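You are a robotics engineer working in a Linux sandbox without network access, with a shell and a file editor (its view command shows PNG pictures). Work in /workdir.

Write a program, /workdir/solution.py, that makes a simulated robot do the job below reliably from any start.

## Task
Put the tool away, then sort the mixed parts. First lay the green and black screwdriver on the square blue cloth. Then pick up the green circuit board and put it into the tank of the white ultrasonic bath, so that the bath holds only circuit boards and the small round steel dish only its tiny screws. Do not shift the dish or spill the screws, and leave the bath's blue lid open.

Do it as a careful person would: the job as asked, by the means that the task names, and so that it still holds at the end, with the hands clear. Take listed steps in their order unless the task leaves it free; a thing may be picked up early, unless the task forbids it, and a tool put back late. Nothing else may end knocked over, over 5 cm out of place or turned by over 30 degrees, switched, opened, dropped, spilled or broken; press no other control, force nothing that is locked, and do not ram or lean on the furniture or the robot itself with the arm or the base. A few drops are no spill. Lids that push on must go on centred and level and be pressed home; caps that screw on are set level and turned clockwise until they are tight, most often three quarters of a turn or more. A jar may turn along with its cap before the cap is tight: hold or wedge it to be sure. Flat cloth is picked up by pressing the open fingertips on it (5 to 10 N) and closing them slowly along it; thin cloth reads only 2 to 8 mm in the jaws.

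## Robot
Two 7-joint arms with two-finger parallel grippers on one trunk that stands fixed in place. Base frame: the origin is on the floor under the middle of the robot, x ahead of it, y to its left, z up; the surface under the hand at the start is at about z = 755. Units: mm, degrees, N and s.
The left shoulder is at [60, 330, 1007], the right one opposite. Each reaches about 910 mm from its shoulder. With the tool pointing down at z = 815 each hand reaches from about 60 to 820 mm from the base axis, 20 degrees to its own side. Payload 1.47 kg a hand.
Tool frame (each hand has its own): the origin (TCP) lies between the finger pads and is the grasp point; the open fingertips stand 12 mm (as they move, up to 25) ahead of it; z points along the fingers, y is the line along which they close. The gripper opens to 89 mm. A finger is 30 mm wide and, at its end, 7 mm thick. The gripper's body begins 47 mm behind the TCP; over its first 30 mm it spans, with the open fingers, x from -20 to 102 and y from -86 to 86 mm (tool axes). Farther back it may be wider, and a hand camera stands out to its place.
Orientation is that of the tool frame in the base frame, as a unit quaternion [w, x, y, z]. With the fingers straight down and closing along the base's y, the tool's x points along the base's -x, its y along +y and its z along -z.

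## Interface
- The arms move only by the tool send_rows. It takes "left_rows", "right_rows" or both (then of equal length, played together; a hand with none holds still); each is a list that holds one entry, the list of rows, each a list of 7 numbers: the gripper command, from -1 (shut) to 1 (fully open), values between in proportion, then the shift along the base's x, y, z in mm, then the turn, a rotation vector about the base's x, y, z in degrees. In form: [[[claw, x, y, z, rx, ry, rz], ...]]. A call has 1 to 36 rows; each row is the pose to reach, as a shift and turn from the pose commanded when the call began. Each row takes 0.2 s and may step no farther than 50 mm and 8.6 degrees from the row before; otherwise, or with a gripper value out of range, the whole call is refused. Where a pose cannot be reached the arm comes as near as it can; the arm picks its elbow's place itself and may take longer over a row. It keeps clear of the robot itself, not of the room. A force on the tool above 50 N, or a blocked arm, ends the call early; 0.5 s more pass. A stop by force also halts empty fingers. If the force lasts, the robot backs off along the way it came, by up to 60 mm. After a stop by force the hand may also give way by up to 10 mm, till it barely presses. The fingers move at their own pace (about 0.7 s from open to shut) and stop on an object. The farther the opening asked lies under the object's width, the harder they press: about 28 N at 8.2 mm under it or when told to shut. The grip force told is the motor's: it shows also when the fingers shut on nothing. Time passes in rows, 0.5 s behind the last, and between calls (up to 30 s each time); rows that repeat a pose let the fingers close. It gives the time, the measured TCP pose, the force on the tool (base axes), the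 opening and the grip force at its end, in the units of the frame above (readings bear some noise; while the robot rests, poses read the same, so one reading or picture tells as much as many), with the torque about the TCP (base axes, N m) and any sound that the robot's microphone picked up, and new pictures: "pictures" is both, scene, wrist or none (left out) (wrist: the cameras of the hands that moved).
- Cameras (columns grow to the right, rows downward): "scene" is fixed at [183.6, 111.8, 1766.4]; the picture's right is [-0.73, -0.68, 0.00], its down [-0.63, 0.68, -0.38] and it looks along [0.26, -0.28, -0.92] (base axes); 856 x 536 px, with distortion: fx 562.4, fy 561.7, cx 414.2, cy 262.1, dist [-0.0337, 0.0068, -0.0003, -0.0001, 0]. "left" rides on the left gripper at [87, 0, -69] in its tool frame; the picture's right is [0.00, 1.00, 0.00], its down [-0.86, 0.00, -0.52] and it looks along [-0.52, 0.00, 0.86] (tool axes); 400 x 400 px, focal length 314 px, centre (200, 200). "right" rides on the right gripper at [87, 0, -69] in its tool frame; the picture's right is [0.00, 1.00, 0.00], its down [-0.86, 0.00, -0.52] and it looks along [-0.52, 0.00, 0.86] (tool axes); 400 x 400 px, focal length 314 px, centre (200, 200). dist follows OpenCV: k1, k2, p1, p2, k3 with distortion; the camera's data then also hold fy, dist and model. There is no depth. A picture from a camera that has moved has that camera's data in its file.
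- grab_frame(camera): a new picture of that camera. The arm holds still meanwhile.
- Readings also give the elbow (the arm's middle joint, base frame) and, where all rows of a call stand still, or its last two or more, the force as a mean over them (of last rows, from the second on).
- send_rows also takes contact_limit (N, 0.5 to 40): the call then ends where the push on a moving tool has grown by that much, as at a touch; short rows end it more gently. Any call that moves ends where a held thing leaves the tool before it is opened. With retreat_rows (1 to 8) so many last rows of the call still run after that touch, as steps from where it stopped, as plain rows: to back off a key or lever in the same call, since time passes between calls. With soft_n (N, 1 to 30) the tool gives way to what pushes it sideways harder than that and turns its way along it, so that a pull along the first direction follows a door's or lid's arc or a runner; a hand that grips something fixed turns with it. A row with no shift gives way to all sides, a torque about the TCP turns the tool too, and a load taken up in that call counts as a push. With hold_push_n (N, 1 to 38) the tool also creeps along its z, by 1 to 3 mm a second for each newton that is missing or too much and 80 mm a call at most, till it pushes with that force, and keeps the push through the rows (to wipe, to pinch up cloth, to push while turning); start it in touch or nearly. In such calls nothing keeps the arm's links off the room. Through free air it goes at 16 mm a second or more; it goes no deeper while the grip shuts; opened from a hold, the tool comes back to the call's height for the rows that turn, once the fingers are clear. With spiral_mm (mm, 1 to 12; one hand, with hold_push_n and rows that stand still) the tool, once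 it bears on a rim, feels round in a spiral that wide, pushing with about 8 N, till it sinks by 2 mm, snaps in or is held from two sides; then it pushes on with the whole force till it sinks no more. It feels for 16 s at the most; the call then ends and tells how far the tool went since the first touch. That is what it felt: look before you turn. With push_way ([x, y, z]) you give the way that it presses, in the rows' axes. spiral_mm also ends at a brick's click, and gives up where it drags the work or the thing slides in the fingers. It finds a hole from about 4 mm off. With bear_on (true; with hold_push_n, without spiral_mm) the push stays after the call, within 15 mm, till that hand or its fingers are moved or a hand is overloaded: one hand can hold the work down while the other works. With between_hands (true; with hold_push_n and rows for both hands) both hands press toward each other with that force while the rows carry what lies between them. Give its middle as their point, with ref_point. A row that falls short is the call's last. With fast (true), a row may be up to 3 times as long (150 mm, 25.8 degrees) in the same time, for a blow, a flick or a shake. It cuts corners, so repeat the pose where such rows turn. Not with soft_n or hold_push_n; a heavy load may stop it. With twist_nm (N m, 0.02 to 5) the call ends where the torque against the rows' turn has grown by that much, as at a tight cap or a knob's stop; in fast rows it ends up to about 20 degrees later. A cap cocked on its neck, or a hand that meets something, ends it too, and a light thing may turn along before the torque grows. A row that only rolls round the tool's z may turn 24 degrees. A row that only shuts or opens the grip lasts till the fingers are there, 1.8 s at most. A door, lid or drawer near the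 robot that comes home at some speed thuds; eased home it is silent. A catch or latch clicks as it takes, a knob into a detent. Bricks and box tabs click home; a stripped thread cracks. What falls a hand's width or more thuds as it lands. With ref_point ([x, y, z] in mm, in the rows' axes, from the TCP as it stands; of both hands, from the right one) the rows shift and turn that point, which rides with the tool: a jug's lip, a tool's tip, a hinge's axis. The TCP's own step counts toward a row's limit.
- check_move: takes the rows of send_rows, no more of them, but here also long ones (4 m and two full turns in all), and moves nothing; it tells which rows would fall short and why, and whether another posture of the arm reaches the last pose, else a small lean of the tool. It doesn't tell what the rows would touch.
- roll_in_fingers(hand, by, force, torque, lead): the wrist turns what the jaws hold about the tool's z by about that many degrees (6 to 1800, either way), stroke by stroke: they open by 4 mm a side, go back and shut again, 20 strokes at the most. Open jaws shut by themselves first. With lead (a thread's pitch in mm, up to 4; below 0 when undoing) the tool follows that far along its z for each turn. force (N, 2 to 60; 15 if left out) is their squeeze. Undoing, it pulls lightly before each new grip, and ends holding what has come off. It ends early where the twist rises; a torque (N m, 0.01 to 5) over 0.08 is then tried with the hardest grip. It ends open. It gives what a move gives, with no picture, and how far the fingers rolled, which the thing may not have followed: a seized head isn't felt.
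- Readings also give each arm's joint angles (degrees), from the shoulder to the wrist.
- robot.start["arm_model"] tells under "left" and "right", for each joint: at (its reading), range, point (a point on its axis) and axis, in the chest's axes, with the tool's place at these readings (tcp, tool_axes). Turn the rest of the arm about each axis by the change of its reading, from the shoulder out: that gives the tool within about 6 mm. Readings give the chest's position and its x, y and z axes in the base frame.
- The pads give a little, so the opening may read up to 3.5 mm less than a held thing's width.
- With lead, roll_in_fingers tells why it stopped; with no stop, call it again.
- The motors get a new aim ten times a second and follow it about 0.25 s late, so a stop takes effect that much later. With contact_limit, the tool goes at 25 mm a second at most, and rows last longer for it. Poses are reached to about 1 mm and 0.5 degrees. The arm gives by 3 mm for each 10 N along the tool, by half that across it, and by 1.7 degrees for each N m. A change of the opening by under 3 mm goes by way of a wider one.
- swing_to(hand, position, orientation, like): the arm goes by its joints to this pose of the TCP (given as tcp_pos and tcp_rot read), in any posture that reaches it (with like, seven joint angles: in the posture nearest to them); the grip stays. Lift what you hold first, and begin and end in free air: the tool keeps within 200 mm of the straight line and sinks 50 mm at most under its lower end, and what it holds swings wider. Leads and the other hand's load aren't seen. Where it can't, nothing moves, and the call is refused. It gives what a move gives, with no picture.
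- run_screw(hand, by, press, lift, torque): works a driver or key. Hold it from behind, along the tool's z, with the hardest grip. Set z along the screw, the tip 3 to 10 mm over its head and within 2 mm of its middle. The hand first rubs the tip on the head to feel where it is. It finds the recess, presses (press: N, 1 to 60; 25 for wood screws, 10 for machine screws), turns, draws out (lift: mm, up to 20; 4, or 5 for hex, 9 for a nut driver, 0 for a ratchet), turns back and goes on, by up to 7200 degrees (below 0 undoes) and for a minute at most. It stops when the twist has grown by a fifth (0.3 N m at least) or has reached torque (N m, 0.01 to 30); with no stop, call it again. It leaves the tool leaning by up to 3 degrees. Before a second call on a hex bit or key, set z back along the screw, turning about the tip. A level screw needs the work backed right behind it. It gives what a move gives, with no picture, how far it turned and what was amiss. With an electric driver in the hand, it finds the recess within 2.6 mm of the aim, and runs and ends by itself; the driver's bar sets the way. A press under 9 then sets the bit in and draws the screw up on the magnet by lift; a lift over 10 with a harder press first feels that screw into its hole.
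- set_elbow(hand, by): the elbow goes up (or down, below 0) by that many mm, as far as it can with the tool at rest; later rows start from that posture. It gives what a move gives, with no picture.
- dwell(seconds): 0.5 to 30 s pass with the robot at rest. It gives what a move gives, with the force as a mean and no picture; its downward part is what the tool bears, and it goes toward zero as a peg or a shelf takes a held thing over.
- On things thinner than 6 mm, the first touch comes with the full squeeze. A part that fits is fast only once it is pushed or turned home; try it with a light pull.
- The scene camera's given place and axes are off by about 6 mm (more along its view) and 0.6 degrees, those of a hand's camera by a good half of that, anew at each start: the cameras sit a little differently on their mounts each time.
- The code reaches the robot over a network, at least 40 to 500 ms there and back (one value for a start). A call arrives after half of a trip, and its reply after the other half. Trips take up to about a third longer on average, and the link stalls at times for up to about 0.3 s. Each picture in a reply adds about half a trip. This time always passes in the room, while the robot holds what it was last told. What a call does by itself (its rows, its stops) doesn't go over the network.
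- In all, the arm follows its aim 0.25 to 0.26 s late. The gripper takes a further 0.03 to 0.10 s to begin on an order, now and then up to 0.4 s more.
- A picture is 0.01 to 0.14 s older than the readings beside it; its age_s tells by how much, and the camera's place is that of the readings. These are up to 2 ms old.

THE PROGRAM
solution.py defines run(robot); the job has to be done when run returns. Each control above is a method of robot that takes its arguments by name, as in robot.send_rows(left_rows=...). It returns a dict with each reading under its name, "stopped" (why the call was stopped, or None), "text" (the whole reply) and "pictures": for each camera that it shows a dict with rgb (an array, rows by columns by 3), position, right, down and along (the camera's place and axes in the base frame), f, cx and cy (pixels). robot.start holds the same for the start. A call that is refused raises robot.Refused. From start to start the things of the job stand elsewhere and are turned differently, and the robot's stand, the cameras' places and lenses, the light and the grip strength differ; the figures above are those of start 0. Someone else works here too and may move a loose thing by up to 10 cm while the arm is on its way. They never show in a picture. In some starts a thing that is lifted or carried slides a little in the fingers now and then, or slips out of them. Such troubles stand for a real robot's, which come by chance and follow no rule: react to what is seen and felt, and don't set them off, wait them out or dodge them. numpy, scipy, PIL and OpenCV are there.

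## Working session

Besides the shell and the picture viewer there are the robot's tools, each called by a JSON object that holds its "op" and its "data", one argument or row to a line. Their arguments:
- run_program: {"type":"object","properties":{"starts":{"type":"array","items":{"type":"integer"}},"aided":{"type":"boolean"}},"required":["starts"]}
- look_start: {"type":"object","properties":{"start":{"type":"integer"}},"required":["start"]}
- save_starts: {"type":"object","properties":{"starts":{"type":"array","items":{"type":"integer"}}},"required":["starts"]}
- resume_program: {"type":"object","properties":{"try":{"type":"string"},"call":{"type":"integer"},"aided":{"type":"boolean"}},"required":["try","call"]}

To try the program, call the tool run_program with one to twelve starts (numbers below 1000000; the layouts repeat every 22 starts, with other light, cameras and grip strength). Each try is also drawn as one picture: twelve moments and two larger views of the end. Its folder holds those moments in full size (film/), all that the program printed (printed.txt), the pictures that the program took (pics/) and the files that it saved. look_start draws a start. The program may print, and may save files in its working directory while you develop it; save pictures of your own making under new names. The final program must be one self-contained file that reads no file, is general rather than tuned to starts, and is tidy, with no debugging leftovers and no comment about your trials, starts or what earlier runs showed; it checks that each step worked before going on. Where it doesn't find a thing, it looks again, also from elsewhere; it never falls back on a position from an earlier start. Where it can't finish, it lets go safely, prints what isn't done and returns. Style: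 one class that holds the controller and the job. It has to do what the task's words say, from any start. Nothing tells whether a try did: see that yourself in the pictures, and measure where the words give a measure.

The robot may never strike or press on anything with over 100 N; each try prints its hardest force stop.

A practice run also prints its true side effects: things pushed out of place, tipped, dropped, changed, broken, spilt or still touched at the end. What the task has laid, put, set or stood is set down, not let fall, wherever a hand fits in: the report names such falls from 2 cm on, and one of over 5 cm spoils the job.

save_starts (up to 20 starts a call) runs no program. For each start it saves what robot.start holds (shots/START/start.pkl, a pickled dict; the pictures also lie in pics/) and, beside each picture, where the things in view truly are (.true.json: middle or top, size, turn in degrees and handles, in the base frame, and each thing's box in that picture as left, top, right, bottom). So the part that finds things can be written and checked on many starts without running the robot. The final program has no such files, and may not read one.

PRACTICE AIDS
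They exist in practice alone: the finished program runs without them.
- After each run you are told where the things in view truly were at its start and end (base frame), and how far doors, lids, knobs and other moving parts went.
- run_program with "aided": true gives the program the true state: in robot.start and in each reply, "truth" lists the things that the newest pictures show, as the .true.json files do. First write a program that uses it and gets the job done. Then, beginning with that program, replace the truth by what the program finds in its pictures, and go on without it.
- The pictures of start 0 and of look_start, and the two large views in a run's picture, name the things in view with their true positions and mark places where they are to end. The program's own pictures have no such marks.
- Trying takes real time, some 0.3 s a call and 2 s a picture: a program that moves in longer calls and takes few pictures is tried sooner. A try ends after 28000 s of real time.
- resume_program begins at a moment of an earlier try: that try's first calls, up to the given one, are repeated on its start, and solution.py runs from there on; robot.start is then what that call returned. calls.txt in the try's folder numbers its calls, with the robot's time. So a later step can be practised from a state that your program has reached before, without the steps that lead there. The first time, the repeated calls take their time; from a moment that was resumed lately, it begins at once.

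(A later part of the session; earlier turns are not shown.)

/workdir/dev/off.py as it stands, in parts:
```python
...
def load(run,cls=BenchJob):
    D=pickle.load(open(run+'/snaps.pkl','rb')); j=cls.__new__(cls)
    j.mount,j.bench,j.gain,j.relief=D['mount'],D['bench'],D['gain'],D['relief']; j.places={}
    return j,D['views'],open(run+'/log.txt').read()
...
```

{"op": "run_program", "data": {
  "starts": [115,116,117,118,119,120,121,122,123,124,125]
}}

```text
start 115: the program ran to its end; ended at 300 s after 191 calls; force stops 0; side effects: none; picture: runs/029_start115/film.png
truly, at the start (base frame, mm): green precision screwdriver middle [415.0, -253.0, 761.0], turned -90.0 degrees; blue cleaning cloth middle [622.0, -107.0, 756.0]; green circuit board middle [482.0, 85.0, 772.0], turned 141.0 degrees; ultrasonic bath middle [800.0, -40.0, 810.0], turned -90.0 degrees; blue bottle cap middle [645.0, -235.0, 938.0], turned -90.0 degrees; distilled water bottle middle [645.0, -235.0, 849.0], turned -90.0 degrees; steel screw dish middle [480.0, 80.0, 763.0], turned 90.0 degrees; yellow mask brush middle [563.0, -269.0, 758.0], turned -92.0 degrees; test button middle [600.0, 190.0, 775.0], slid to -0.0 (shut 0.0, open 2.0)
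truly, at the end (base frame, mm): green precision screwdriver middle [619.0, -107.0, 762.0], turned -46.0 degrees; blue cleaning cloth middle [622.0, -107.0, 756.0]; green circuit board middle [801.0, -41.0, 812.0], turned 94.0 degrees; ultrasonic bath middle [800.0, -40.0, 810.0], turned -90.0 degrees; blue bottle cap middle [645.0, -235.0, 938.0], turned -90.0 degrees; distilled water bottle middle [645.0, -235.0, 849.0], turned -90.0 degrees; bath start button middle [732.0, -95.0, 809.0], slid to -0.0 (shut 0.0, open 2.0); uv start button middle [800.0, -340.0, 895.0], slid to -0.0 (shut 0.0, open 2.0); yellow mask brush middle [563.0, -269.0, 758.0], turned -92.0 degrees; uv curing lamp middle [800.0, -270.0, 825.0], turned -90.0 degrees; bath lid middle [885.0, -40.0, 934.0], turned to 105.0 degrees (shut 0.0, open 105.0); solder mask tin middle [610.0, -330.0, 764.0], turned -90.0 degrees; blue circuit board middle [800.0, -5.0, 810.0], turned 90.0 degrees; steel screw dish middle [480.0, 80.0, 763.0], turned 90.0 degrees; heat switch middle [722.0, 124.0, 790.0], turned to -12.0 degrees (shut -12.0, open 12.0); battery tester middle [620.0, 150.0, 782.0], turned -90.0 degrees
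truly, parts that move: test button slides from 0 (shut) to 2 (open) mm: -0 at the start, -0 to -0 on the way, -0 at the end; press lid turns from 0 (shut) to 110 (open) degrees: -4 at the start, -4 to -4 on the way, -4 at the end; uv start button slides from 0 (shut) to 2 (open) mm: -0 at the start, -0 to -0 on the way, -0 at the end; bath start button slides from 0 (shut) to 2 (open) mm: -0 at the start, -0 to -0 on the way, -0 at the end; bath lid turns from 0 (shut) to 105 (open) degrees: 105 at the start, 105 to 105 on the way, 105 at the end; heat switch turns from -12 (shut) to 12 (open) degrees: -12 at the start, -12 to -12 on the way, -12 at the end; top bench pedestal drawer slides from 0 (shut) to 455 (open) mm: 0 at the start, 0 to 0 on the way, 0 at the end
Done: the screwdriver lies on the cloth and the green board in the bath.

start 116: the program ran to its end; ended at 352 s after 232 calls; force stops 0; side effects: none; picture: runs/029_start116/film.png
truly, at the start (base frame, mm): green precision screwdriver middle [400.0, -200.0, 761.0], turned -116.0 degrees; blue cleaning cloth middle [622.0, -57.0, 756.0]; green circuit board middle [482.0, 135.0, 772.0], turned 141.0 degrees; ultrasonic bath middle [800.0, 10.0, 810.0], turned -90.0 degrees; blue bottle cap middle [645.0, -185.0, 938.0], turned -90.0 degrees; steel screw dish middle [480.0, 130.0, 763.0], turned 90.0 degrees; distilled water bottle middle [645.0, -185.0, 849.0], turned -90.0 degrees
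truly, at the end (base frame, mm): green precision screwdriver middle [618.0, -53.0, 762.0], turned -46.0 degrees; blue cleaning cloth middle [622.0, -56.0, 756.0]; green circuit board middle [805.0, 8.0, 812.0], turned 90.0 degrees; ultrasonic bath middle [800.0, 10.0, 810.0], turned -90.0 degrees; blue bottle cap middle [645.0, -185.0, 938.0], turned -90.0 degrees; distilled water bottle middle [645.0, -185.0, 849.0], turned -90.0 degrees; bath start button middle [732.0, -45.0, 809.0], slid to -0.0 (shut 0.0, open 2.0); uv start button middle [800.0, -290.0, 895.0], slid to -0.0 (shut 0.0, open 2.0); yellow mask brush middle [563.0, -219.0, 758.0], turned -92.0 degrees; uv curing lamp middle [800.0, -220.0, 825.0], turned -90.0 degrees; bath lid middle [885.0, 10.0, 934.0], turned to 105.0 degrees (shut 0.0, open 105.0); solder mask tin middle [610.0, -280.0, 764.0], turned -90.0 degrees; blue circuit board middle [800.0, 45.0, 810.0], turned 90.0 degrees; steel screw dish middle [480.0, 130.0, 763.0], turned 90.0 degrees; heat switch middle [722.0, 174.0, 790.0], turned to -12.0 degrees (shut -12.0, open 12.0); battery tester middle [620.0, 200.0, 782.0], turned -90.0 degrees
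truly, parts that move: press lid turns from 0 (shut) to 110 (open) degrees: -4 at the start, -4 to -4 on the way, -4 at the end; uv start button slides from 0 (shut) to 2 (open) mm: -0 at the start, -0 to -0 on the way, -0 at the end; bath start button slides from 0 (shut) to 2 (open) mm: -0 at the start, -0 to -0 on the way, -0 at the end; bath lid turns from 0 (shut) to 105 (open) degrees: 105 at the start, 105 to 105 on the way, 105 at the end; heat switch turns from -12 (shut) to 12 (open) degrees: -12 at the start, -12 to -12 on the way, -12 at the end; test button slides from 0 (shut) to 2 (open) mm: -0 at the start, -0 to -0 on the way, -0 at the end; top bench pedestal drawer slides from 0 (shut) to 455 (open) mm: 0 at the start, 0 to 0 on the way, 0 at the end
Done: the screwdriver lies on the cloth and the green board in the bath.

start 117: the program ran to its end; ended at 318 s after 189 calls; force stops 0; side effects: none; picture: runs/029_start117/film.png
truly, at the start (base frame, mm): green precision screwdriver middle [386.0, -296.0, 761.0], turned 43.0 degrees; blue cleaning cloth middle [572.0, -157.0, 756.0]; green circuit board middle [432.0, 35.0, 772.0], turned 141.0 degrees; ultrasonic bath middle [750.0, -90.0, 810.0], turned -90.0 degrees; blue bottle cap middle [595.0, -285.0, 938.0], turned -90.0 degrees; distilled water bottle middle [595.0, -285.0, 849.0], turned -90.0 degrees; yellow mask brush middle [513.0, -319.0, 758.0], turned -92.0 degrees; solder mask tin middle [560.0, -380.0, 764.0], turned -90.0 degrees; uv start button middle [750.0, -390.0, 895.0], slid to -0.0 (shut 0.0, open 2.0); bath start button middle [682.0, -145.0, 809.0], slid to -0.0 (shut 0.0, open 2.0); steel screw dish middle [430.0, 30.0, 763.0],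 turned 90.0 degrees; uv curing lamp middle [750.0, -320.0, 825.0], turned -90.0 degrees
truly, at the end (base frame, mm): green precision screwdriver middle [566.0, -154.0, 762.0], turned 134.0 degrees; blue cleaning cloth middle [571.0, -158.0, 756.0]; green circuit board middle [750.0, -90.0, 813.0], turned 89.0 degrees; ultrasonic bath middle [750.0, -90.0, 810.0], turned -90.0 degrees; blue bottle cap middle [595.0, -285.0, 938.0], turned -90.0 degrees; distilled water bottle middle [595.0, -285.0, 849.0], turned -90.0 degrees; bath start button middle [682.0, -145.0, 809.0], slid to -0.0 (shut 0.0, open 2.0); uv curing lamp middle [750.0, -320.0, 825.0], turned -90.0 degrees; bath lid middle [835.0, -90.0, 934.0], turned to 105.0 degrees (shut 0.0, open 105.0); yellow mask brush middle [513.0, -319.0, 758.0], turned -92.0 degrees; solder mask tin middle [560.0, -380.0, 764.0], turned -90.0 degrees; blue circuit board middle [750.0, -55.0, 810.0], turned 90.0 degrees; press lid middle [589.0, 415.0, 790.0], turned to -4.0 degrees (shut 0.0, open 110.0); heat switch middle [672.0, 74.0, 790.0], turned to -12.0 degrees (shut -12.0, open 12.0); steel screw dish middle [430.0, 30.0, 763.0], turned 90.0 degrees; bonding press middle [583.0, 415.0, 777.0], turned -90.0 degrees
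truly, parts that move: uv start button slides from 0 (shut) to 2 (open) mm: -0 at the start, -0 to -0 on the way, -0 at the end; bath start button slides from 0 (shut) to 2 (open) mm: -0 at the start, -0 to -0 on the way, -0 at the end; press lid turns from 0 (shut) to 110 (open) degrees: -4 at the start, -4 to -4 on the way, -4 at the end; bath lid turns from 0 (shut) to 105 (open) degrees: 105 at the start, 105 to 105 on the way, 105 at the end; heat switch turns from -12 (shut) to 12 (open) degrees: -12 at the start, -12 to -12 on the way, -12 at the end; test button slides from 0 (shut) to 2 (open) mm: -0 at the start, -0 to -0 on the way, -0 at the end; top bench pedestal drawer slides from 0 (shut) to 455 (open) mm: 0 at the start, 0 to 0 on the way, 0 at the end
Done: the screwdriver lies on the cloth and the green board in the bath.

start 118: the program ran to its end; ended at 360 s after 227 calls; force stops 0; side effects: none; picture: runs/029_start118/film.png
truly, at the start (base frame, mm): green precision screwdriver middle [377.0, -296.0, 761.0], turned -2.0 degrees; blue cleaning cloth middle [622.0, -107.0, 756.0]; green circuit board middle [482.0, 85.0, 772.0], turned 141.0 degrees; ultrasonic bath middle [800.0, -40.0, 810.0], turned -90.0 degrees; steel screw dish middle [480.0, 80.0, 763.0], turned 90.0 degrees; blue bottle cap middle [645.0, -235.0, 938.0], turned -90.0 degrees; test button middle [600.0, 190.0, 775.0], slid to -0.0 (shut 0.0, open 2.0); battery tester middle [620.0, 150.0, 782.0], turned -90.0 degrees; distilled water bottle middle [645.0, -235.0, 849.0], turned -90.0 degrees; yellow mask brush middle [563.0, -269.0, 758.0], turned -92.0 degrees; wireless charging pad middle [630.0, 300.0, 770.0], turned -90.0 degrees
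truly, at the end (base frame, mm): green precision screwdriver middle [619.0, -105.0, 762.0], turned 134.0 degrees; blue cleaning cloth middle [623.0, -107.0, 756.0]; green circuit board middle [804.0, -41.0, 812.0], turned 90.0 degrees; ultrasonic bath middle [800.0, -40.0, 810.0], turned -90.0 degrees; blue bottle cap middle [645.0, -235.0, 938.0], turned -90.0 degrees; distilled water bottle middle [645.0, -235.0, 849.0], turned -90.0 degrees; bath start button middle [732.0, -95.0, 809.0], slid to -0.0 (shut 0.0, open 2.0); uv start button middle [800.0, -340.0, 895.0], slid to -0.0 (shut 0.0, open 2.0); uv curing lamp middle [800.0, -270.0, 825.0], turned -90.0 degrees; yellow mask brush middle [563.0, -269.0, 758.0], turned -92.0 degrees; solder mask tin middle [610.0, -330.0, 764.0], turned -90.0 degrees; bath lid middle [885.0, -40.0, 934.0], turned to 105.0 degrees (shut 0.0, open 105.0); blue circuit board middle [800.0, -5.0, 810.0], turned 90.0 degrees; steel screw dish middle [480.0, 80.0, 763.0], turned 90.0 degrees; heat switch middle [722.0, 124.0, 790.0], turned to -12.0 degrees (shut -12.0, open 12.0); press lid middle [640.0, 465.0, 790.0], turned to -4.0 degrees (shut 0.0, open 110.0)
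truly, parts that move: test button slides from 0 (shut) to 2 (open) mm: -0 at the start, -0 to -0 on the way, -0 at the end; press lid turns from 0 (shut) to 110 (open) degrees: -4 at the start, -4 to -4 on the way, -4 at the end; uv start button slides from 0 (shut) to 2 (open) mm: -0 at the start, -0 to -0 on the way, -0 at the end; bath start button slides from 0 (shut) to 2 (open) mm: -0 at the start, -0 to -0 on the way, -0 at the end; bath lid turns from 0 (shut) to 105 (open) degrees: 105 at the start, 105 to 105 on the way, 105 at the end; heat switch turns from -12 (shut) to 12 (open) degrees: -12 at the start, -12 to -12 on the way, -12 at the end; top bench pedestal drawer slides from 0 (shut) to 455 (open) mm: 0 at the start, 0 to 0 on the way, 0 at the end
Done: the screwdriver lies on the cloth and the green board in the bath.

start 119: the program ran to its end; ended at 273 s after 185 calls; force stops 0; side effects: none; picture: runs/029_start119/film.png
truly, at the start (base frame, mm): green precision screwdriver middle [405.0, -158.0, 761.0], turned -91.0 degrees; blue cleaning cloth middle [572.0, -57.0, 756.0]; green circuit board middle [432.0, 135.0, 772.0], turned 141.0 degrees; ultrasonic bath middle [750.0, 10.0, 810.0], turned -90.0 degrees; blue bottle cap middle [595.0, -185.0, 938.0], turned -90.0 degrees; steel screw dish middle [430.0, 130.0, 763.0], turned 90.0 degrees; test button middle [550.0, 240.0, 775.0], slid to -0.0 (shut 0.0, open 2.0); battery tester middle [570.0, 200.0, 782.0], turned -90.0 degrees; wireless charging pad middle [580.0, 350.0, 770.0], turned -90.0 degrees; heat switch middle [672.0, 174.0, 790.0], turned to -12.0 degrees (shut -12.0, open 12.0); distilled water bottle middle [595.0, -185.0, 849.0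], turned -90.0 degrees; yellow mask brush middle [513.0, -219.0, 758.0], turned -92.0 degrees; screen warming plate middle [750.0, 240.0, 798.0], turned -90.0 degrees
truly, at the end (base frame, mm): green precision screwdriver middle [571.0, -55.0, 762.0], turned -46.0 degrees; blue cleaning cloth middle [572.0, -57.0, 756.0]; green circuit board middle [748.0, 12.0, 813.0], turned 97.0 degrees; ultrasonic bath middle [750.0, 10.0, 810.0], turned -90.0 degrees; blue bottle cap middle [595.0, -185.0, 938.0], turned -90.0 degrees; distilled water bottle middle [595.0, -185.0, 849.0], turned -90.0 degrees; bath start button middle [682.0, -45.0, 809.0], slid to -0.0 (shut 0.0, open 2.0); bath lid middle [835.0, 10.0, 934.0], turned to 105.0 degrees (shut 0.0, open 105.0); uv curing lamp middle [750.0, -220.0, 825.0], turned -90.0 degrees; yellow mask brush middle [513.0, -219.0, 758.0], turned -92.0 degrees; blue circuit board middle [750.0, 46.0, 810.0], turned 90.0 degrees; solder mask tin middle [560.0, -280.0, 764.0], turned -90.0 degrees; heat switch middle [672.0, 174.0, 790.0], turned to -12.0 degrees (shut -12.0, open 12.0); steel screw dish middle [430.0, 130.0, 763.0], turned 90.0 degrees; press lid middle [589.0, 515.0, 790.0], turned to -4.0 degrees (shut 0.0, open 110.0); wireless charging pad middle [580.0, 350.0, 770.0], turned -90.0 degrees
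truly, parts that move: test button slides from 0 (shut) to 2 (open) mm: -0 at the start, -0 to -0 on the way, -0 at the end; heat switch turns from -12 (shut) to 12 (open) degrees: -12 at the start, -12 to -12 on the way, -12 at the end; press lid turns from 0 (shut) to 110 (open) degrees: -4 at the start, -4 to -4 on the way, -4 at the end; uv start button slides from 0 (shut) to 2 (open) mm: -0 at the start, -0 to -0 on the way, -0 at the end; bath start button slides from 0 (shut) to 2 (open) mm: -0 at the start, -0 to -0 on the way, -0 at the end; bath lid turns from 0 (shut) to 105 (open) degrees: 105 at the start, 105 to 105 on the way, 105 at the end; top bench pedestal drawer slides from 0 (shut) to 455 (open) mm: 0 at the start, 0 to 0 on the way, 0 at the end
Done: the screwdriver lies on the cloth and the green board in the bath.

start 120: the program ran to its end; ended at 374 s after 225 calls; force stops 0; side effects: none; picture: runs/029_start120/film.png
truly, at the start (base frame, mm): green precision screwdriver middle [396.0, -82.0, 761.0], turned 5.0 degrees; blue cleaning cloth middle [572.0, -107.0, 756.0]; green circuit board middle [432.0, 85.0, 772.0], turned 141.0 degrees; ultrasonic bath middle [750.0, -40.0, 810.0], turned -90.0 degrees; blue bottle cap middle [595.0, -235.0, 938.0], turned -90.0 degrees; steel screw dish middle [430.0, 80.0, 763.0], turned 90.0 degrees; test button middle [550.0, 190.0, 775.0], slid to -0.0 (shut 0.0, open 2.0); battery tester middle [570.0, 150.0, 782.0], turned -90.0 degrees; distilled water bottle middle [595.0, -235.0, 849.0], turned -90.0 degrees; wireless charging pad middle [580.0, 300.0, 770.0], turned -90.0 degrees; heat switch middle [672.0, 124.0, 790.0], turned to -12.0 degrees (shut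 -12.0, open 12.0)
truly, at the end (base frame, mm): green precision screwdriver middle [569.0, -100.0, 762.0], turned 133.0 degrees; blue cleaning cloth middle [573.0, -107.0, 756.0]; green circuit board middle [746.0, -37.0, 813.0], turned 92.0 degrees; ultrasonic bath middle [750.0, -40.0, 810.0], turned -90.0 degrees; blue bottle cap middle [595.0, -235.0, 938.0], turned -90.0 degrees; distilled water bottle middle [595.0, -235.0, 849.0], turned -90.0 degrees; bath start button middle [682.0, -95.0, 809.0], slid to -0.0 (shut 0.0, open 2.0); uv curing lamp middle [750.0, -270.0, 825.0], turned -90.0 degrees; bath lid middle [835.0, -40.0, 934.0], turned to 105.0 degrees (shut 0.0, open 105.0); yellow mask brush middle [513.0, -269.0, 758.0], turned -92.0 degrees; solder mask tin middle [560.0, -330.0, 764.0], turned -90.0 degrees; blue circuit board middle [750.0, -5.0, 810.0], turned 90.0 degrees; press lid middle [590.0, 465.0, 790.0], turned to -4.0 degrees (shut 0.0, open 110.0); heat switch middle [672.0, 124.0, 790.0], turned to -12.0 degrees (shut -12.0, open 12.0); steel screw dish middle [430.0, 80.0, 763.0], turned 90.0 degrees; bonding press middle [583.0, 465.0, 777.0], turned -90.0 degrees
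truly, parts that move: test button slides from 0 (shut) to 2 (open) mm: -0 at the start, -0 to -0 on the way, -0 at the end; heat switch turns from -12 (shut) to 12 (open) degrees: -12 at the start, -12 to -12 on the way, -12 at the end; press lid turns from 0 (shut) to 110 (open) degrees: -4 at the start, -4 to -4 on the way, -4 at the end; uv start button slides from 0 (shut) to 2 (open) mm: -0 at the start, -0 to -0 on the way, -0 at the end; bath start button slides from 0 (shut) to 2 (open) mm: -0 at the start, -0 to -0 on the way, -0 at the end; bath lid turns from 0 (shut) to 105 (open) degrees: 105 at the start, 105 to 105 on the way, 105 at the end; top bench pedestal drawer slides from 0 (shut) to 455 (open) mm: 0 at the start, 0 to 0 on the way, 0 at the end
Done: the screwdriver lies on the cloth and the green board in the bath.

start 121: the program ran to its end; ended at 289 s after 190 calls; force stops 0; side effects: none; picture: runs/029_start121/film.png
truly, at the start (base frame, mm): green precision screwdriver middle [358.0, -123.0, 761.0], turned 88.0 degrees; blue cleaning cloth middle [572.0, -57.0, 756.0]; green circuit board middle [432.0, 135.0, 772.0], turned 141.0 degrees; ultrasonic bath middle [750.0, 10.0, 810.0], turned -90.0 degrees; blue bottle cap middle [595.0, -185.0, 938.0], turned -90.0 degrees; distilled water bottle middle [595.0, -185.0, 849.0], turned -90.0 degrees; yellow mask brush middle [513.0, -219.0, 758.0], turned -92.0 degrees; steel screw dish middle [430.0, 130.0, 763.0], turned 90.0 degrees; solder mask tin middle [560.0, -280.0, 764.0], turned -90.0 degrees; test button middle [550.0, 240.0, 775.0], slid to -0.0 (shut 0.0, open 2.0)
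truly, at the end (base frame, mm): green precision screwdriver middle [567.0, -56.0, 762.0], turned 134.0 degrees; blue cleaning cloth middle [572.0, -59.0, 756.0]; green circuit board middle [749.0, 9.0, 813.0], turned 93.0 degrees; ultrasonic bath middle [750.0, 10.0, 810.0], turned -90.0 degrees; blue bottle cap middle [595.0, -185.0, 938.0], turned -90.0 degrees; distilled water bottle middle [595.0, -185.0, 849.0], turned -90.0 degrees; bath start button middle [682.0, -45.0, 809.0], slid to -0.0 (shut 0.0, open 2.0); uv curing lamp middle [750.0, -220.0, 825.0], turned -90.0 degrees; bath lid middle [835.0, 10.0, 934.0], turned to 105.0 degrees (shut 0.0, open 105.0); yellow mask brush middle [513.0, -219.0, 758.0], turned -92.0 degrees; solder mask tin middle [560.0, -280.0, 764.0], turned -90.0 degrees; blue circuit board middle [750.0, 45.0, 810.0], turned 90.0 degrees; press lid middle [589.0, 515.0, 790.0], turned to -4.0 degrees (shut 0.0, open 110.0); heat switch middle [672.0, 174.0, 790.0], turned to -12.0 degrees (shut -12.0, open 12.0); wireless charging pad middle [580.0, 350.0, 770.0], turned -90.0 degrees; steel screw dish middle [430.0, 130.0, 763.0], turned 91.0 degrees
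truly, parts that move: test button slides from 0 (shut) to 2 (open) mm: -0 at the start, -0 to -0 on the way, -0 at the end; press lid turns from 0 (shut) to 110 (open) degrees: -4 at the start, -4 to -4 on the way, -4 at the end; uv start button slides from 0 (shut) to 2 (open) mm: -0 at the start, -0 to -0 on the way, -0 at the end; bath start button slides from 0 (shut) to 2 (open) mm: -0 at the start, -0 to -0 on the way, -0 at the end; bath lid turns from 0 (shut) to 105 (open) degrees: 105 at the start, 105 to 105 on the way, 105 at the end; heat switch turns from -12 (shut) to 12 (open) degrees: -12 at the start, -12 to -12 on the way, -12 at the end; top bench pedestal drawer slides from 0 (shut) to 455 (open) mm: 0 at the start, 0 to 0 on the way, 0 at the end
Done: the screwdriver lies on the cloth and the green board in the bath.

start 122: the program ran to its end; ended at 313 s after 188 calls; force stops 0; side effects: none; picture: runs/029_start122/film.png
truly, at the start (base frame, mm): green precision screwdriver middle [467.0, -96.0, 761.0], turned -59.0 degrees; blue cleaning cloth middle [622.0, -107.0, 756.0]; green circuit board middle [482.0, 85.0, 772.0], turned 141.0 degrees; ultrasonic bath middle [800.0, -40.0, 810.0], turned -90.0 degrees; blue bottle cap middle [645.0, -235.0, 938.0], turned -90.0 degrees; distilled water bottle middle [645.0, -235.0, 849.0], turned -90.0 degrees; yellow mask brush middle [563.0, -269.0, 758.0], turned -92.0 degrees; solder mask tin middle [610.0, -330.0, 764.0], turned -90.0 degrees; steel screw dish middle [480.0, 80.0, 763.0], turned 90.0 degrees; test button middle [600.0, 190.0, 775.0], slid to -0.0 (shut 0.0, open 2.0); bath start button middle [732.0, -95.0, 809.0], slid to -0.0 (shut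 0.0, open 2.0)
truly, at the end (base frame, mm): green precision screwdriver middle [620.0, -109.0, 762.0], turned -46.0 degrees; blue cleaning cloth middle [622.0, -107.0, 756.0]; green circuit board middle [798.0, -38.0, 813.0], turned 95.0 degrees; ultrasonic bath middle [800.0, -40.0, 810.0], turned -90.0 degrees; blue bottle cap middle [645.0, -235.0, 938.0], turned -90.0 degrees; distilled water bottle middle [645.0, -235.0, 849.0], turned -90.0 degrees; bath start button middle [732.0, -95.0, 809.0], slid to -0.0 (shut 0.0, open 2.0); uv start button middle [800.0, -340.0, 895.0], slid to -0.0 (shut 0.0, open 2.0); yellow mask brush middle [563.0, -269.0, 758.0], turned -92.0 degrees; uv curing lamp middle [800.0, -270.0, 825.0], turned -90.0 degrees; bath lid middle [885.0, -40.0, 934.0], turned to 105.0 degrees (shut 0.0, open 105.0); solder mask tin middle [610.0, -330.0, 764.0], turned -90.0 degrees; blue circuit board middle [801.0, -4.0, 810.0], turned 90.0 degrees; steel screw dish middle [480.0, 81.0, 763.0], turned 90.0 degrees; heat switch middle [722.0, 124.0, 790.0], turned to -12.0 degrees (shut -12.0, open 12.0); battery tester middle [620.0, 150.0, 782.0], turned -90.0 degrees
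truly, parts that move: test button slides from 0 (shut) to 2 (open) mm: -0 at the start, -0 to -0 on the way, -0 at the end; bath start button slides from 0 (shut) to 2 (open) mm: -0 at the start, -0 to -0 on the way, -0 at the end; press lid turns from 0 (shut) to 110 (open) degrees: -4 at the start, -4 to -4 on the way, -4 at the end; uv start button slides from 0 (shut) to 2 (open) mm: -0 at the start, -0 to -0 on the way, -0 at the end; bath lid turns from 0 (shut) to 105 (open) degrees: 105 at the start, 105 to 105 on the way, 105 at the end; heat switch turns from -12 (shut) to 12 (open) degrees: -12 at the start, -12 to -12 on the way, -12 at the end; top bench pedestal drawer slides from 0 (shut) to 455 (open) mm: 0 at the start, 0 to 0 on the way, 0 at the end
Done: the screwdriver lies on the cloth and the green board in the bath.

start 123: the program ran to its end; ended at 330 s after 224 calls; force stops 0; side effects: none; picture: runs/029_start123/film.png
truly, at the start (base frame, mm): green precision screwdriver middle [360.0, 111.0, 761.0], turned 129.0 degrees; blue cleaning cloth middle [622.0, -107.0, 756.0]; green circuit board middle [482.0, 85.0, 772.0], turned 141.0 degrees; ultrasonic bath middle [800.0, -40.0, 810.0], turned -90.0 degrees; blue bottle cap middle [645.0, -235.0, 938.0], turned -90.0 degrees; distilled water bottle middle [645.0, -235.0, 849.0], turned -90.0 degrees; yellow mask brush middle [563.0, -269.0, 758.0], turned -92.0 degrees; solder mask tin middle [610.0, -330.0, 764.0], turned -90.0 degrees; steel screw dish middle [480.0, 80.0, 763.0], turned 90.0 degrees; bath start button middle [732.0, -95.0, 809.0], slid to -0.0 (shut 0.0, open 2.0); uv start button middle [800.0, -340.0, 895.0], slid to -0.0 (shut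 0.0, open 2.0)
truly, at the end (base frame, mm): green precision screwdriver middle [621.0, -102.0, 762.0], turned 134.0 degrees; blue cleaning cloth middle [622.0, -107.0, 756.0]; green circuit board middle [799.0, -39.0, 813.0], turned 93.0 degrees; ultrasonic bath middle [800.0, -40.0, 810.0], turned -90.0 degrees; blue bottle cap middle [645.0, -235.0, 938.0], turned -90.0 degrees; distilled water bottle middle [645.0, -235.0, 849.0], turned -90.0 degrees; bath start button middle [732.0, -95.0, 809.0], slid to -0.0 (shut 0.0, open 2.0); uv curing lamp middle [800.0, -270.0, 825.0], turned -90.0 degrees; yellow mask brush middle [563.0, -269.0, 758.0], turned -92.0 degrees; bath lid middle [885.0, -40.0, 934.0], turned to 105.0 degrees (shut 0.0, open 105.0); solder mask tin middle [610.0, -330.0, 764.0], turned -90.0 degrees; blue circuit board middle [800.0, -5.0, 810.0], turned 90.0 degrees; steel screw dish middle [480.0, 80.0, 763.0], turned 90.0 degrees; heat switch middle [722.0, 124.0, 790.0], turned to -12.0 degrees (shut -12.0, open 12.0); press lid middle [639.0, 465.0, 790.0], turned to -4.0 degrees (shut 0.0, open 110.0); battery tester middle [620.0, 150.0, 782.0], turned -90.0 degrees
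truly, parts that move: bath start button slides from 0 (shut) to 2 (open) mm: -0 at the start, -0 to -0 on the way, -0 at the end; uv start button slides from 0 (shut) to 2 (open) mm: -0 at the start, -0 to -0 on the way, -0 at the end; press lid turns from 0 (shut) to 110 (open) degrees: -4 at the start, -4 to -4 on the way, -4 at the end; bath lid turns from 0 (shut) to 105 (open) degrees: 105 at the start, 105 to 105 on the way, 105 at the end; heat switch turns from -12 (shut) to 12 (open) degrees: -12 at the start, -12 to -12 on the way, -12 at the end; test button slides from 0 (shut) to 2 (open) mm: -0 at the start, -0 to -0 on the way, -0 at the end; top bench pedestal drawer slides from 0 (shut) to 455 (open) mm: 0 at the start, 0 to 0 on the way, 0 at the end
Done: the screwdriver lies on the cloth and the green board in the bath.

start 124: the program ran to its end; ended at 410 s after 235 calls; force stops 0; side effects: none; picture: runs/029_start124/film.png
truly, at the start (base frame, mm): green precision screwdriver middle [430.0, -318.0, 761.0], turned -47.0 degrees; blue cleaning cloth middle [622.0, -107.0, 756.0]; green circuit board middle [482.0, 85.0, 772.0], turned 141.0 degrees; ultrasonic bath middle [800.0, -40.0, 810.0], turned -90.0 degrees; blue bottle cap middle [645.0, -235.0, 938.0], turned -90.0 degrees; distilled water bottle middle [645.0, -235.0, 849.0], turned -90.0 degrees; yellow mask brush middle [563.0, -269.0, 758.0], turned -92.0 degrees; solder mask tin middle [610.0, -330.0, 764.0], turned -90.0 degrees; steel screw dish middle [480.0, 80.0, 763.0], turned 90.0 degrees
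truly, at the end (base frame, mm): green precision screwdriver middle [620.0, -108.0, 762.0], turned -46.0 degrees; blue cleaning cloth middle [622.0, -107.0, 756.0]; green circuit board middle [799.0, -40.0, 813.0], turned 93.0 degrees; ultrasonic bath middle [800.0, -40.0, 810.0], turned -90.0 degrees; blue bottle cap middle [645.0, -235.0, 938.0], turned -90.0 degrees; distilled water bottle middle [645.0, -235.0, 849.0], turned -90.0 degrees; bath start button middle [732.0, -95.0, 809.0], slid to -0.0 (shut 0.0, open 2.0); uv start button middle [800.0, -340.0, 895.0], slid to -0.0 (shut 0.0, open 2.0); yellow mask brush middle [563.0, -269.0, 758.0], turned -92.0 degrees; uv curing lamp middle [800.0, -270.0, 825.0], turned -90.0 degrees; bath lid middle [885.0, -40.0, 934.0], turned to 105.0 degrees (shut 0.0, open 105.0); solder mask tin middle [610.0, -330.0, 764.0], turned -90.0 degrees; blue circuit board middle [800.0, -5.0, 810.0], turned 90.0 degrees; steel screw dish middle [480.0, 80.0, 763.0], turned 90.0 degrees; heat switch middle [722.0, 124.0, 790.0], turned to -12.0 degrees (shut -12.0, open 12.0); battery tester middle [620.0, 150.0, 782.0], turned -90.0 degrees
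truly, parts that move: press lid turns from 0 (shut) to 110 (open) degrees: -4 at the start, -4 to -4 on the way, -4 at the end; uv start button slides from 0 (shut) to 2 (open) mm: -0 at the start, -0 to -0 on the way, -0 at the end; bath start button slides from 0 (shut) to 2 (open) mm: -0 at the start, -0 to -0 on the way, -0 at the end; bath lid turns from 0 (shut) to 105 (open) degrees: 105 at the start, 105 to 105 on the way, 105 at the end; heat switch turns from -12 (shut) to 12 (open) degrees: -12 at the start, -12 to -12 on the way, -12 at the end; test button slides from 0 (shut) to 2 (open) mm: -0 at the start, -0 to -0 on the way, -0 at the end; top bench pedestal drawer slides from 0 (shut) to 455 (open) mm: 0 at the start, 0 to 0 on the way, 0 at the end
Done: the screwdriver lies on the cloth and the green board in the bath.

start 125: the program ran to its end; ended at 319 s after 187 calls; force stops 0; side effects: none; picture: runs/029_start125/film.png
truly, at the start (base frame, mm): green precision screwdriver middle [301.0, -293.0, 761.0], turned 115.0 degrees; blue cleaning cloth middle [572.0, -157.0, 756.0]; green circuit board middle [432.0, 35.0, 772.0], turned 141.0 degrees; ultrasonic bath middle [750.0, -90.0, 810.0], turned -90.0 degrees; steel screw dish middle [430.0, 30.0, 763.0], turned 90.0 degrees; blue bottle cap middle [595.0, -285.0, 938.0], turned -90.0 degrees; test button middle [550.0, 140.0, 775.0], slid to -0.0 (shut 0.0, open 2.0); battery tester middle [570.0, 100.0, 782.0], turned -90.0 degrees; wireless charging pad middle [580.0, 250.0, 770.0], turned -90.0 degrees; heat switch middle [672.0, 74.0, 790.0], turned to -12.0 degrees (shut -12.0, open 12.0); distilled water bottle middle [595.0, -285.0, 849.0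], turned -90.0 degrees
truly, at the end (base frame, mm): green precision screwdriver middle [571.0, -156.0, 762.0], turned 135.0 degrees; blue cleaning cloth middle [573.0, -156.0, 756.0]; green circuit board middle [750.0, -90.0, 813.0], turned 93.0 degrees; ultrasonic bath middle [750.0, -90.0, 810.0], turned -90.0 degrees; blue bottle cap middle [595.0, -285.0, 938.0], turned -90.0 degrees; distilled water bottle middle [595.0, -285.0, 849.0], turned -90.0 degrees; bath start button middle [682.0, -145.0, 809.0], slid to -0.0 (shut 0.0, open 2.0); uv start button middle [750.0, -390.0, 895.0], slid to -0.0 (shut 0.0, open 2.0); uv curing lamp middle [750.0, -320.0, 825.0], turned -90.0 degrees; bath lid middle [835.0, -90.0, 934.0], turned to 105.0 degrees (shut 0.0, open 105.0); yellow mask brush middle [513.0, -319.0, 758.0], turned -92.0 degrees; solder mask tin middle [560.0, -380.0, 764.0], turned -90.0 degrees; blue circuit board middle [750.0, -55.0, 810.0], turned 90.0 degrees; press lid middle [589.0, 415.0, 790.0], turned to -4.0 degrees (shut 0.0, open 110.0); heat switch middle [672.0, 74.0, 790.0], turned to -12.0 degrees (shut -12.0, open 12.0); bonding press middle [583.0, 415.0, 777.0], turned -90.0 degrees
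truly, parts that move: test button slides from 0 (shut) to 2 (open) mm: -0 at the start, -0 to -0 on the way, -0 at the end; heat switch turns from -12 (shut) to 12 (open) degrees: -12 at the start, -12 to -12 on the way, -12 at the end; press lid turns from 0 (shut) to 110 (open) degrees: -4 at the start, -4 to -4 on the way, -4 at the end; bath start button slides from 0 (shut) to 2 (open) mm: -0 at the start, -0 to -0 on the way, -0 at the end; uv start button slides from 0 (shut) to 2 (open) mm: -0 at the start, -0 to -0 on the way, -0 at the end; bath lid turns from 0 (shut) to 105 (open) degrees: 105 at the start, 105 to 105 on the way, 105 at the end; top bench pedestal drawer slides from 0 (shut) to 455 (open) mm: 0 at the start, 0 to 0 on the way, 0 at the end
Done: the screwdriver lies on the cloth and the green board in the bath.
```

```bash
cd /workdir; sed -n '60,64p' runs/029_start116/calls.txt | cut -c1-260; ls runs/029_start116/pics | head -4; ls runs/029_start116/pics | wc -l; cmp solution.py runs/029_start116/solution.py && echo same; cat runs/029_start116/pics/$(ls runs/029_start116/pics | grep json | sed -n 12p) | cut -c1-500
```

```text
60 94.3 s swing_to
61 95.5 s send_rows
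62 95.5 s grab_frame
63 97.6 s swing_to
64 99.5 s send_rows
000_left.json
000_left.png
000_right.json
000_right.png
128
same
{"position": [521.4, -106.6, 1160.2], "right": [0.4381, -0.8989, -0.0015], "down": [-0.8989, -0.4381, 0.0034], "along": [-0.0038, -0.0001, -1.0], "f": 313.9, "cx": 200.0, "cy": 200.0, "age_s": 0.054}
```

View /workdir/runs/029_start124/film.png

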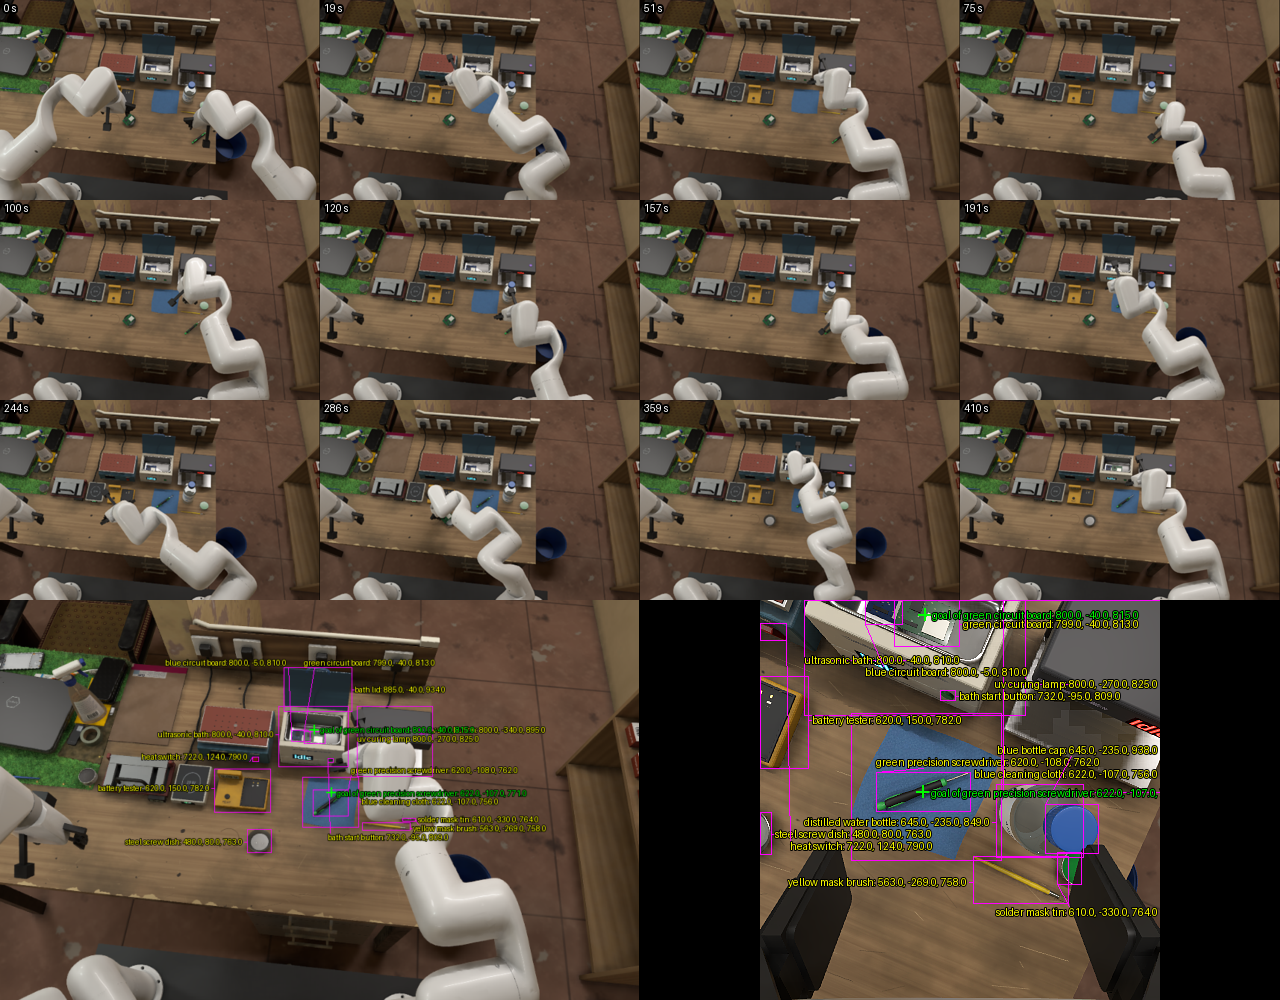

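```bash
cd /workdir; cat > dev/seq.py <<'EOF'
import sys,glob,json,re,numpy as np,cv2
crops=[]
for r in sorted(glob.glob('runs/%s_*'%sys.argv[1])):
    J=[(f,json.load(open(f))) for f in sorted(glob.glob(r+'/pics/*_right.json'))][1:]
    s=''; n=0
    for f,j in J:
        z=j['position'][2]-755
        if z>300: n+=1; continue
        if n: s+=' [%d]'%n; n=0
        s+=' %d'%z
        last=(f,j)
    lows=[j for f,j in J if 110<j['position'][2]-755<135]
    print(r[9:],s,'[%d]'%n)
    if len(sys.argv)>2:
        j=lows[0]; d=np.array(j['position'])[:2]-(87+31)*np.array([np.cos(np.radians(51)),np.sin(np.radians(51))])
        d=np.array([430+50*round((d[0]-430)/50),30+50*round((d[1]-30)/50),760.]); best=None
        for f,j in J[-12:]:
            A=np.array([j['right'],j['down'],j['along']]); l=A@(d-j['position']); u=j['f']*l[:2]/l[2]+200
            if 30<u[0]<370 and 30<u[1]<240 and (best is None or l[2]<best[0]): best=(l[2],f,u)
        if best is None: crops.append(np.zeros((120,120,3),np.uint8)); continue
        im=cv2.imread(best[1][:-4]+'png'); crops.append(cv2.resize(cv2.getRectSubPix(im,(70,70),tuple(map(float,best[2]))),(120,120),interpolation=cv2.INTER_CUBIC))
if crops: cv2.imwrite('dev/m1.png',np.hstack(crops))
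EOF
python3 dev/seq.py 029 c
```

```text
start115  [13] 221 142 110 95 [15] 130 [6] 128 [9]
start116  [13] 220 141 109 [9] 220 140 106 96 [15] 129 [6] 129 [9]
start117  [13] 220 139 108 95 [15] 130 [6] 130 [9]
start118  [13] 217 138 [9] 221 141 109 96 [15] 130 [6] 131 [9]
start119  [13] 218 138 108 95 [15] 129 [6] 129 [9]
start120  [13] 221 139 [9] 222 140 108 95 [15] 130 [6] 130 [9]
start121  [13] 224 144 110 95 [15] 131 [6] 132 [9]
start122  [13] 223 141 108 95 [15] 130 [6] 129 [9]
start123  [13] 221 141 [9] 220 141 109 96 [15] 130 [6] 131 [9]
start124  [13] 217 138 105 94 [9] 218 138 105 94 [15] 129 [6] 127 [9]
start125  [13] 221 142 109 95 [15] 130 [6] 131 [9]
```

View /workdir/dev/m1.png

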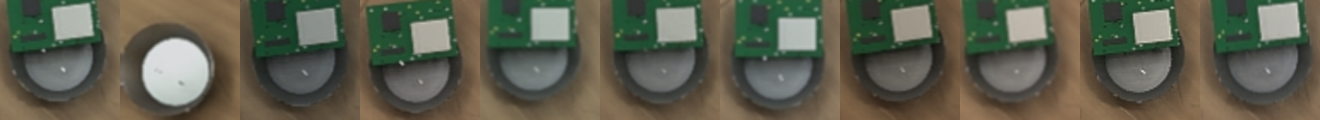

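```bash
cd /workdir && md5sum solution.py dev/main.py dev/main_v2.py && wc -l solution.py && python3 -m py_compile solution.py && grep -nE "open\(|truth|pickle|imwrite|\.save\(|np\.load" solution.py; grep -nE "^class |^def " solution.py; ls; python3 dev/seq.py 029 | cut -c1-260 | head -60
```

```text
9c849083217ef73179e5e07feb8a6c39  solution.py
9c849083217ef73179e5e07feb8a6c39  dev/main.py
9c849083217ef73179e5e07feb8a6c39  dev/main_v2.py
676 solution.py
79:def unit(angle):
83:def wrap(angle, period=360):
87:def distance(first, second):
92:def bearing(point):
97:def pose(point, heading, lean=0):
102:def orientation(poses):
107:def between(start, goal, step):
114:def fingertip(opening):
119:def corner_pose(point, heading, lean):
125:def offset(point, place):
130:def ramp(value, low, high):
134:class BenchJob:
675:def run(robot):
__pycache__
dev
pics
runs
shots
solution.py
start0
start115  [13] 221 142 110 95 [15] 130 [6] 128 [9]
start116  [13] 220 141 109 [9] 220 140 106 96 [15] 129 [6] 129 [9]
start117  [13] 220 139 108 95 [15] 130 [6] 130 [9]
start118  [13] 217 138 [9] 221 141 109 96 [15] 130 [6] 131 [9]
start119  [13] 218 138 108 95 [15] 129 [6] 129 [9]
start120  [13] 221 139 [9] 222 140 108 95 [15] 130 [6] 130 [9]
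start121  [13] 224 144 110 95 [15] 131 [6] 132 [9]
start122  [13] 223 141 108 95 [15] 130 [6] 129 [9]
start123  [13] 221 141 [9] 220 141 109 96 [15] 130 [6] 131 [9]
start124  [13] 217 138 105 94 [9] 218 138 105 94 [15] 129 [6] 127 [9]
start125  [13] 221 142 109 95 [15] 130 [6] 131 [9]
```

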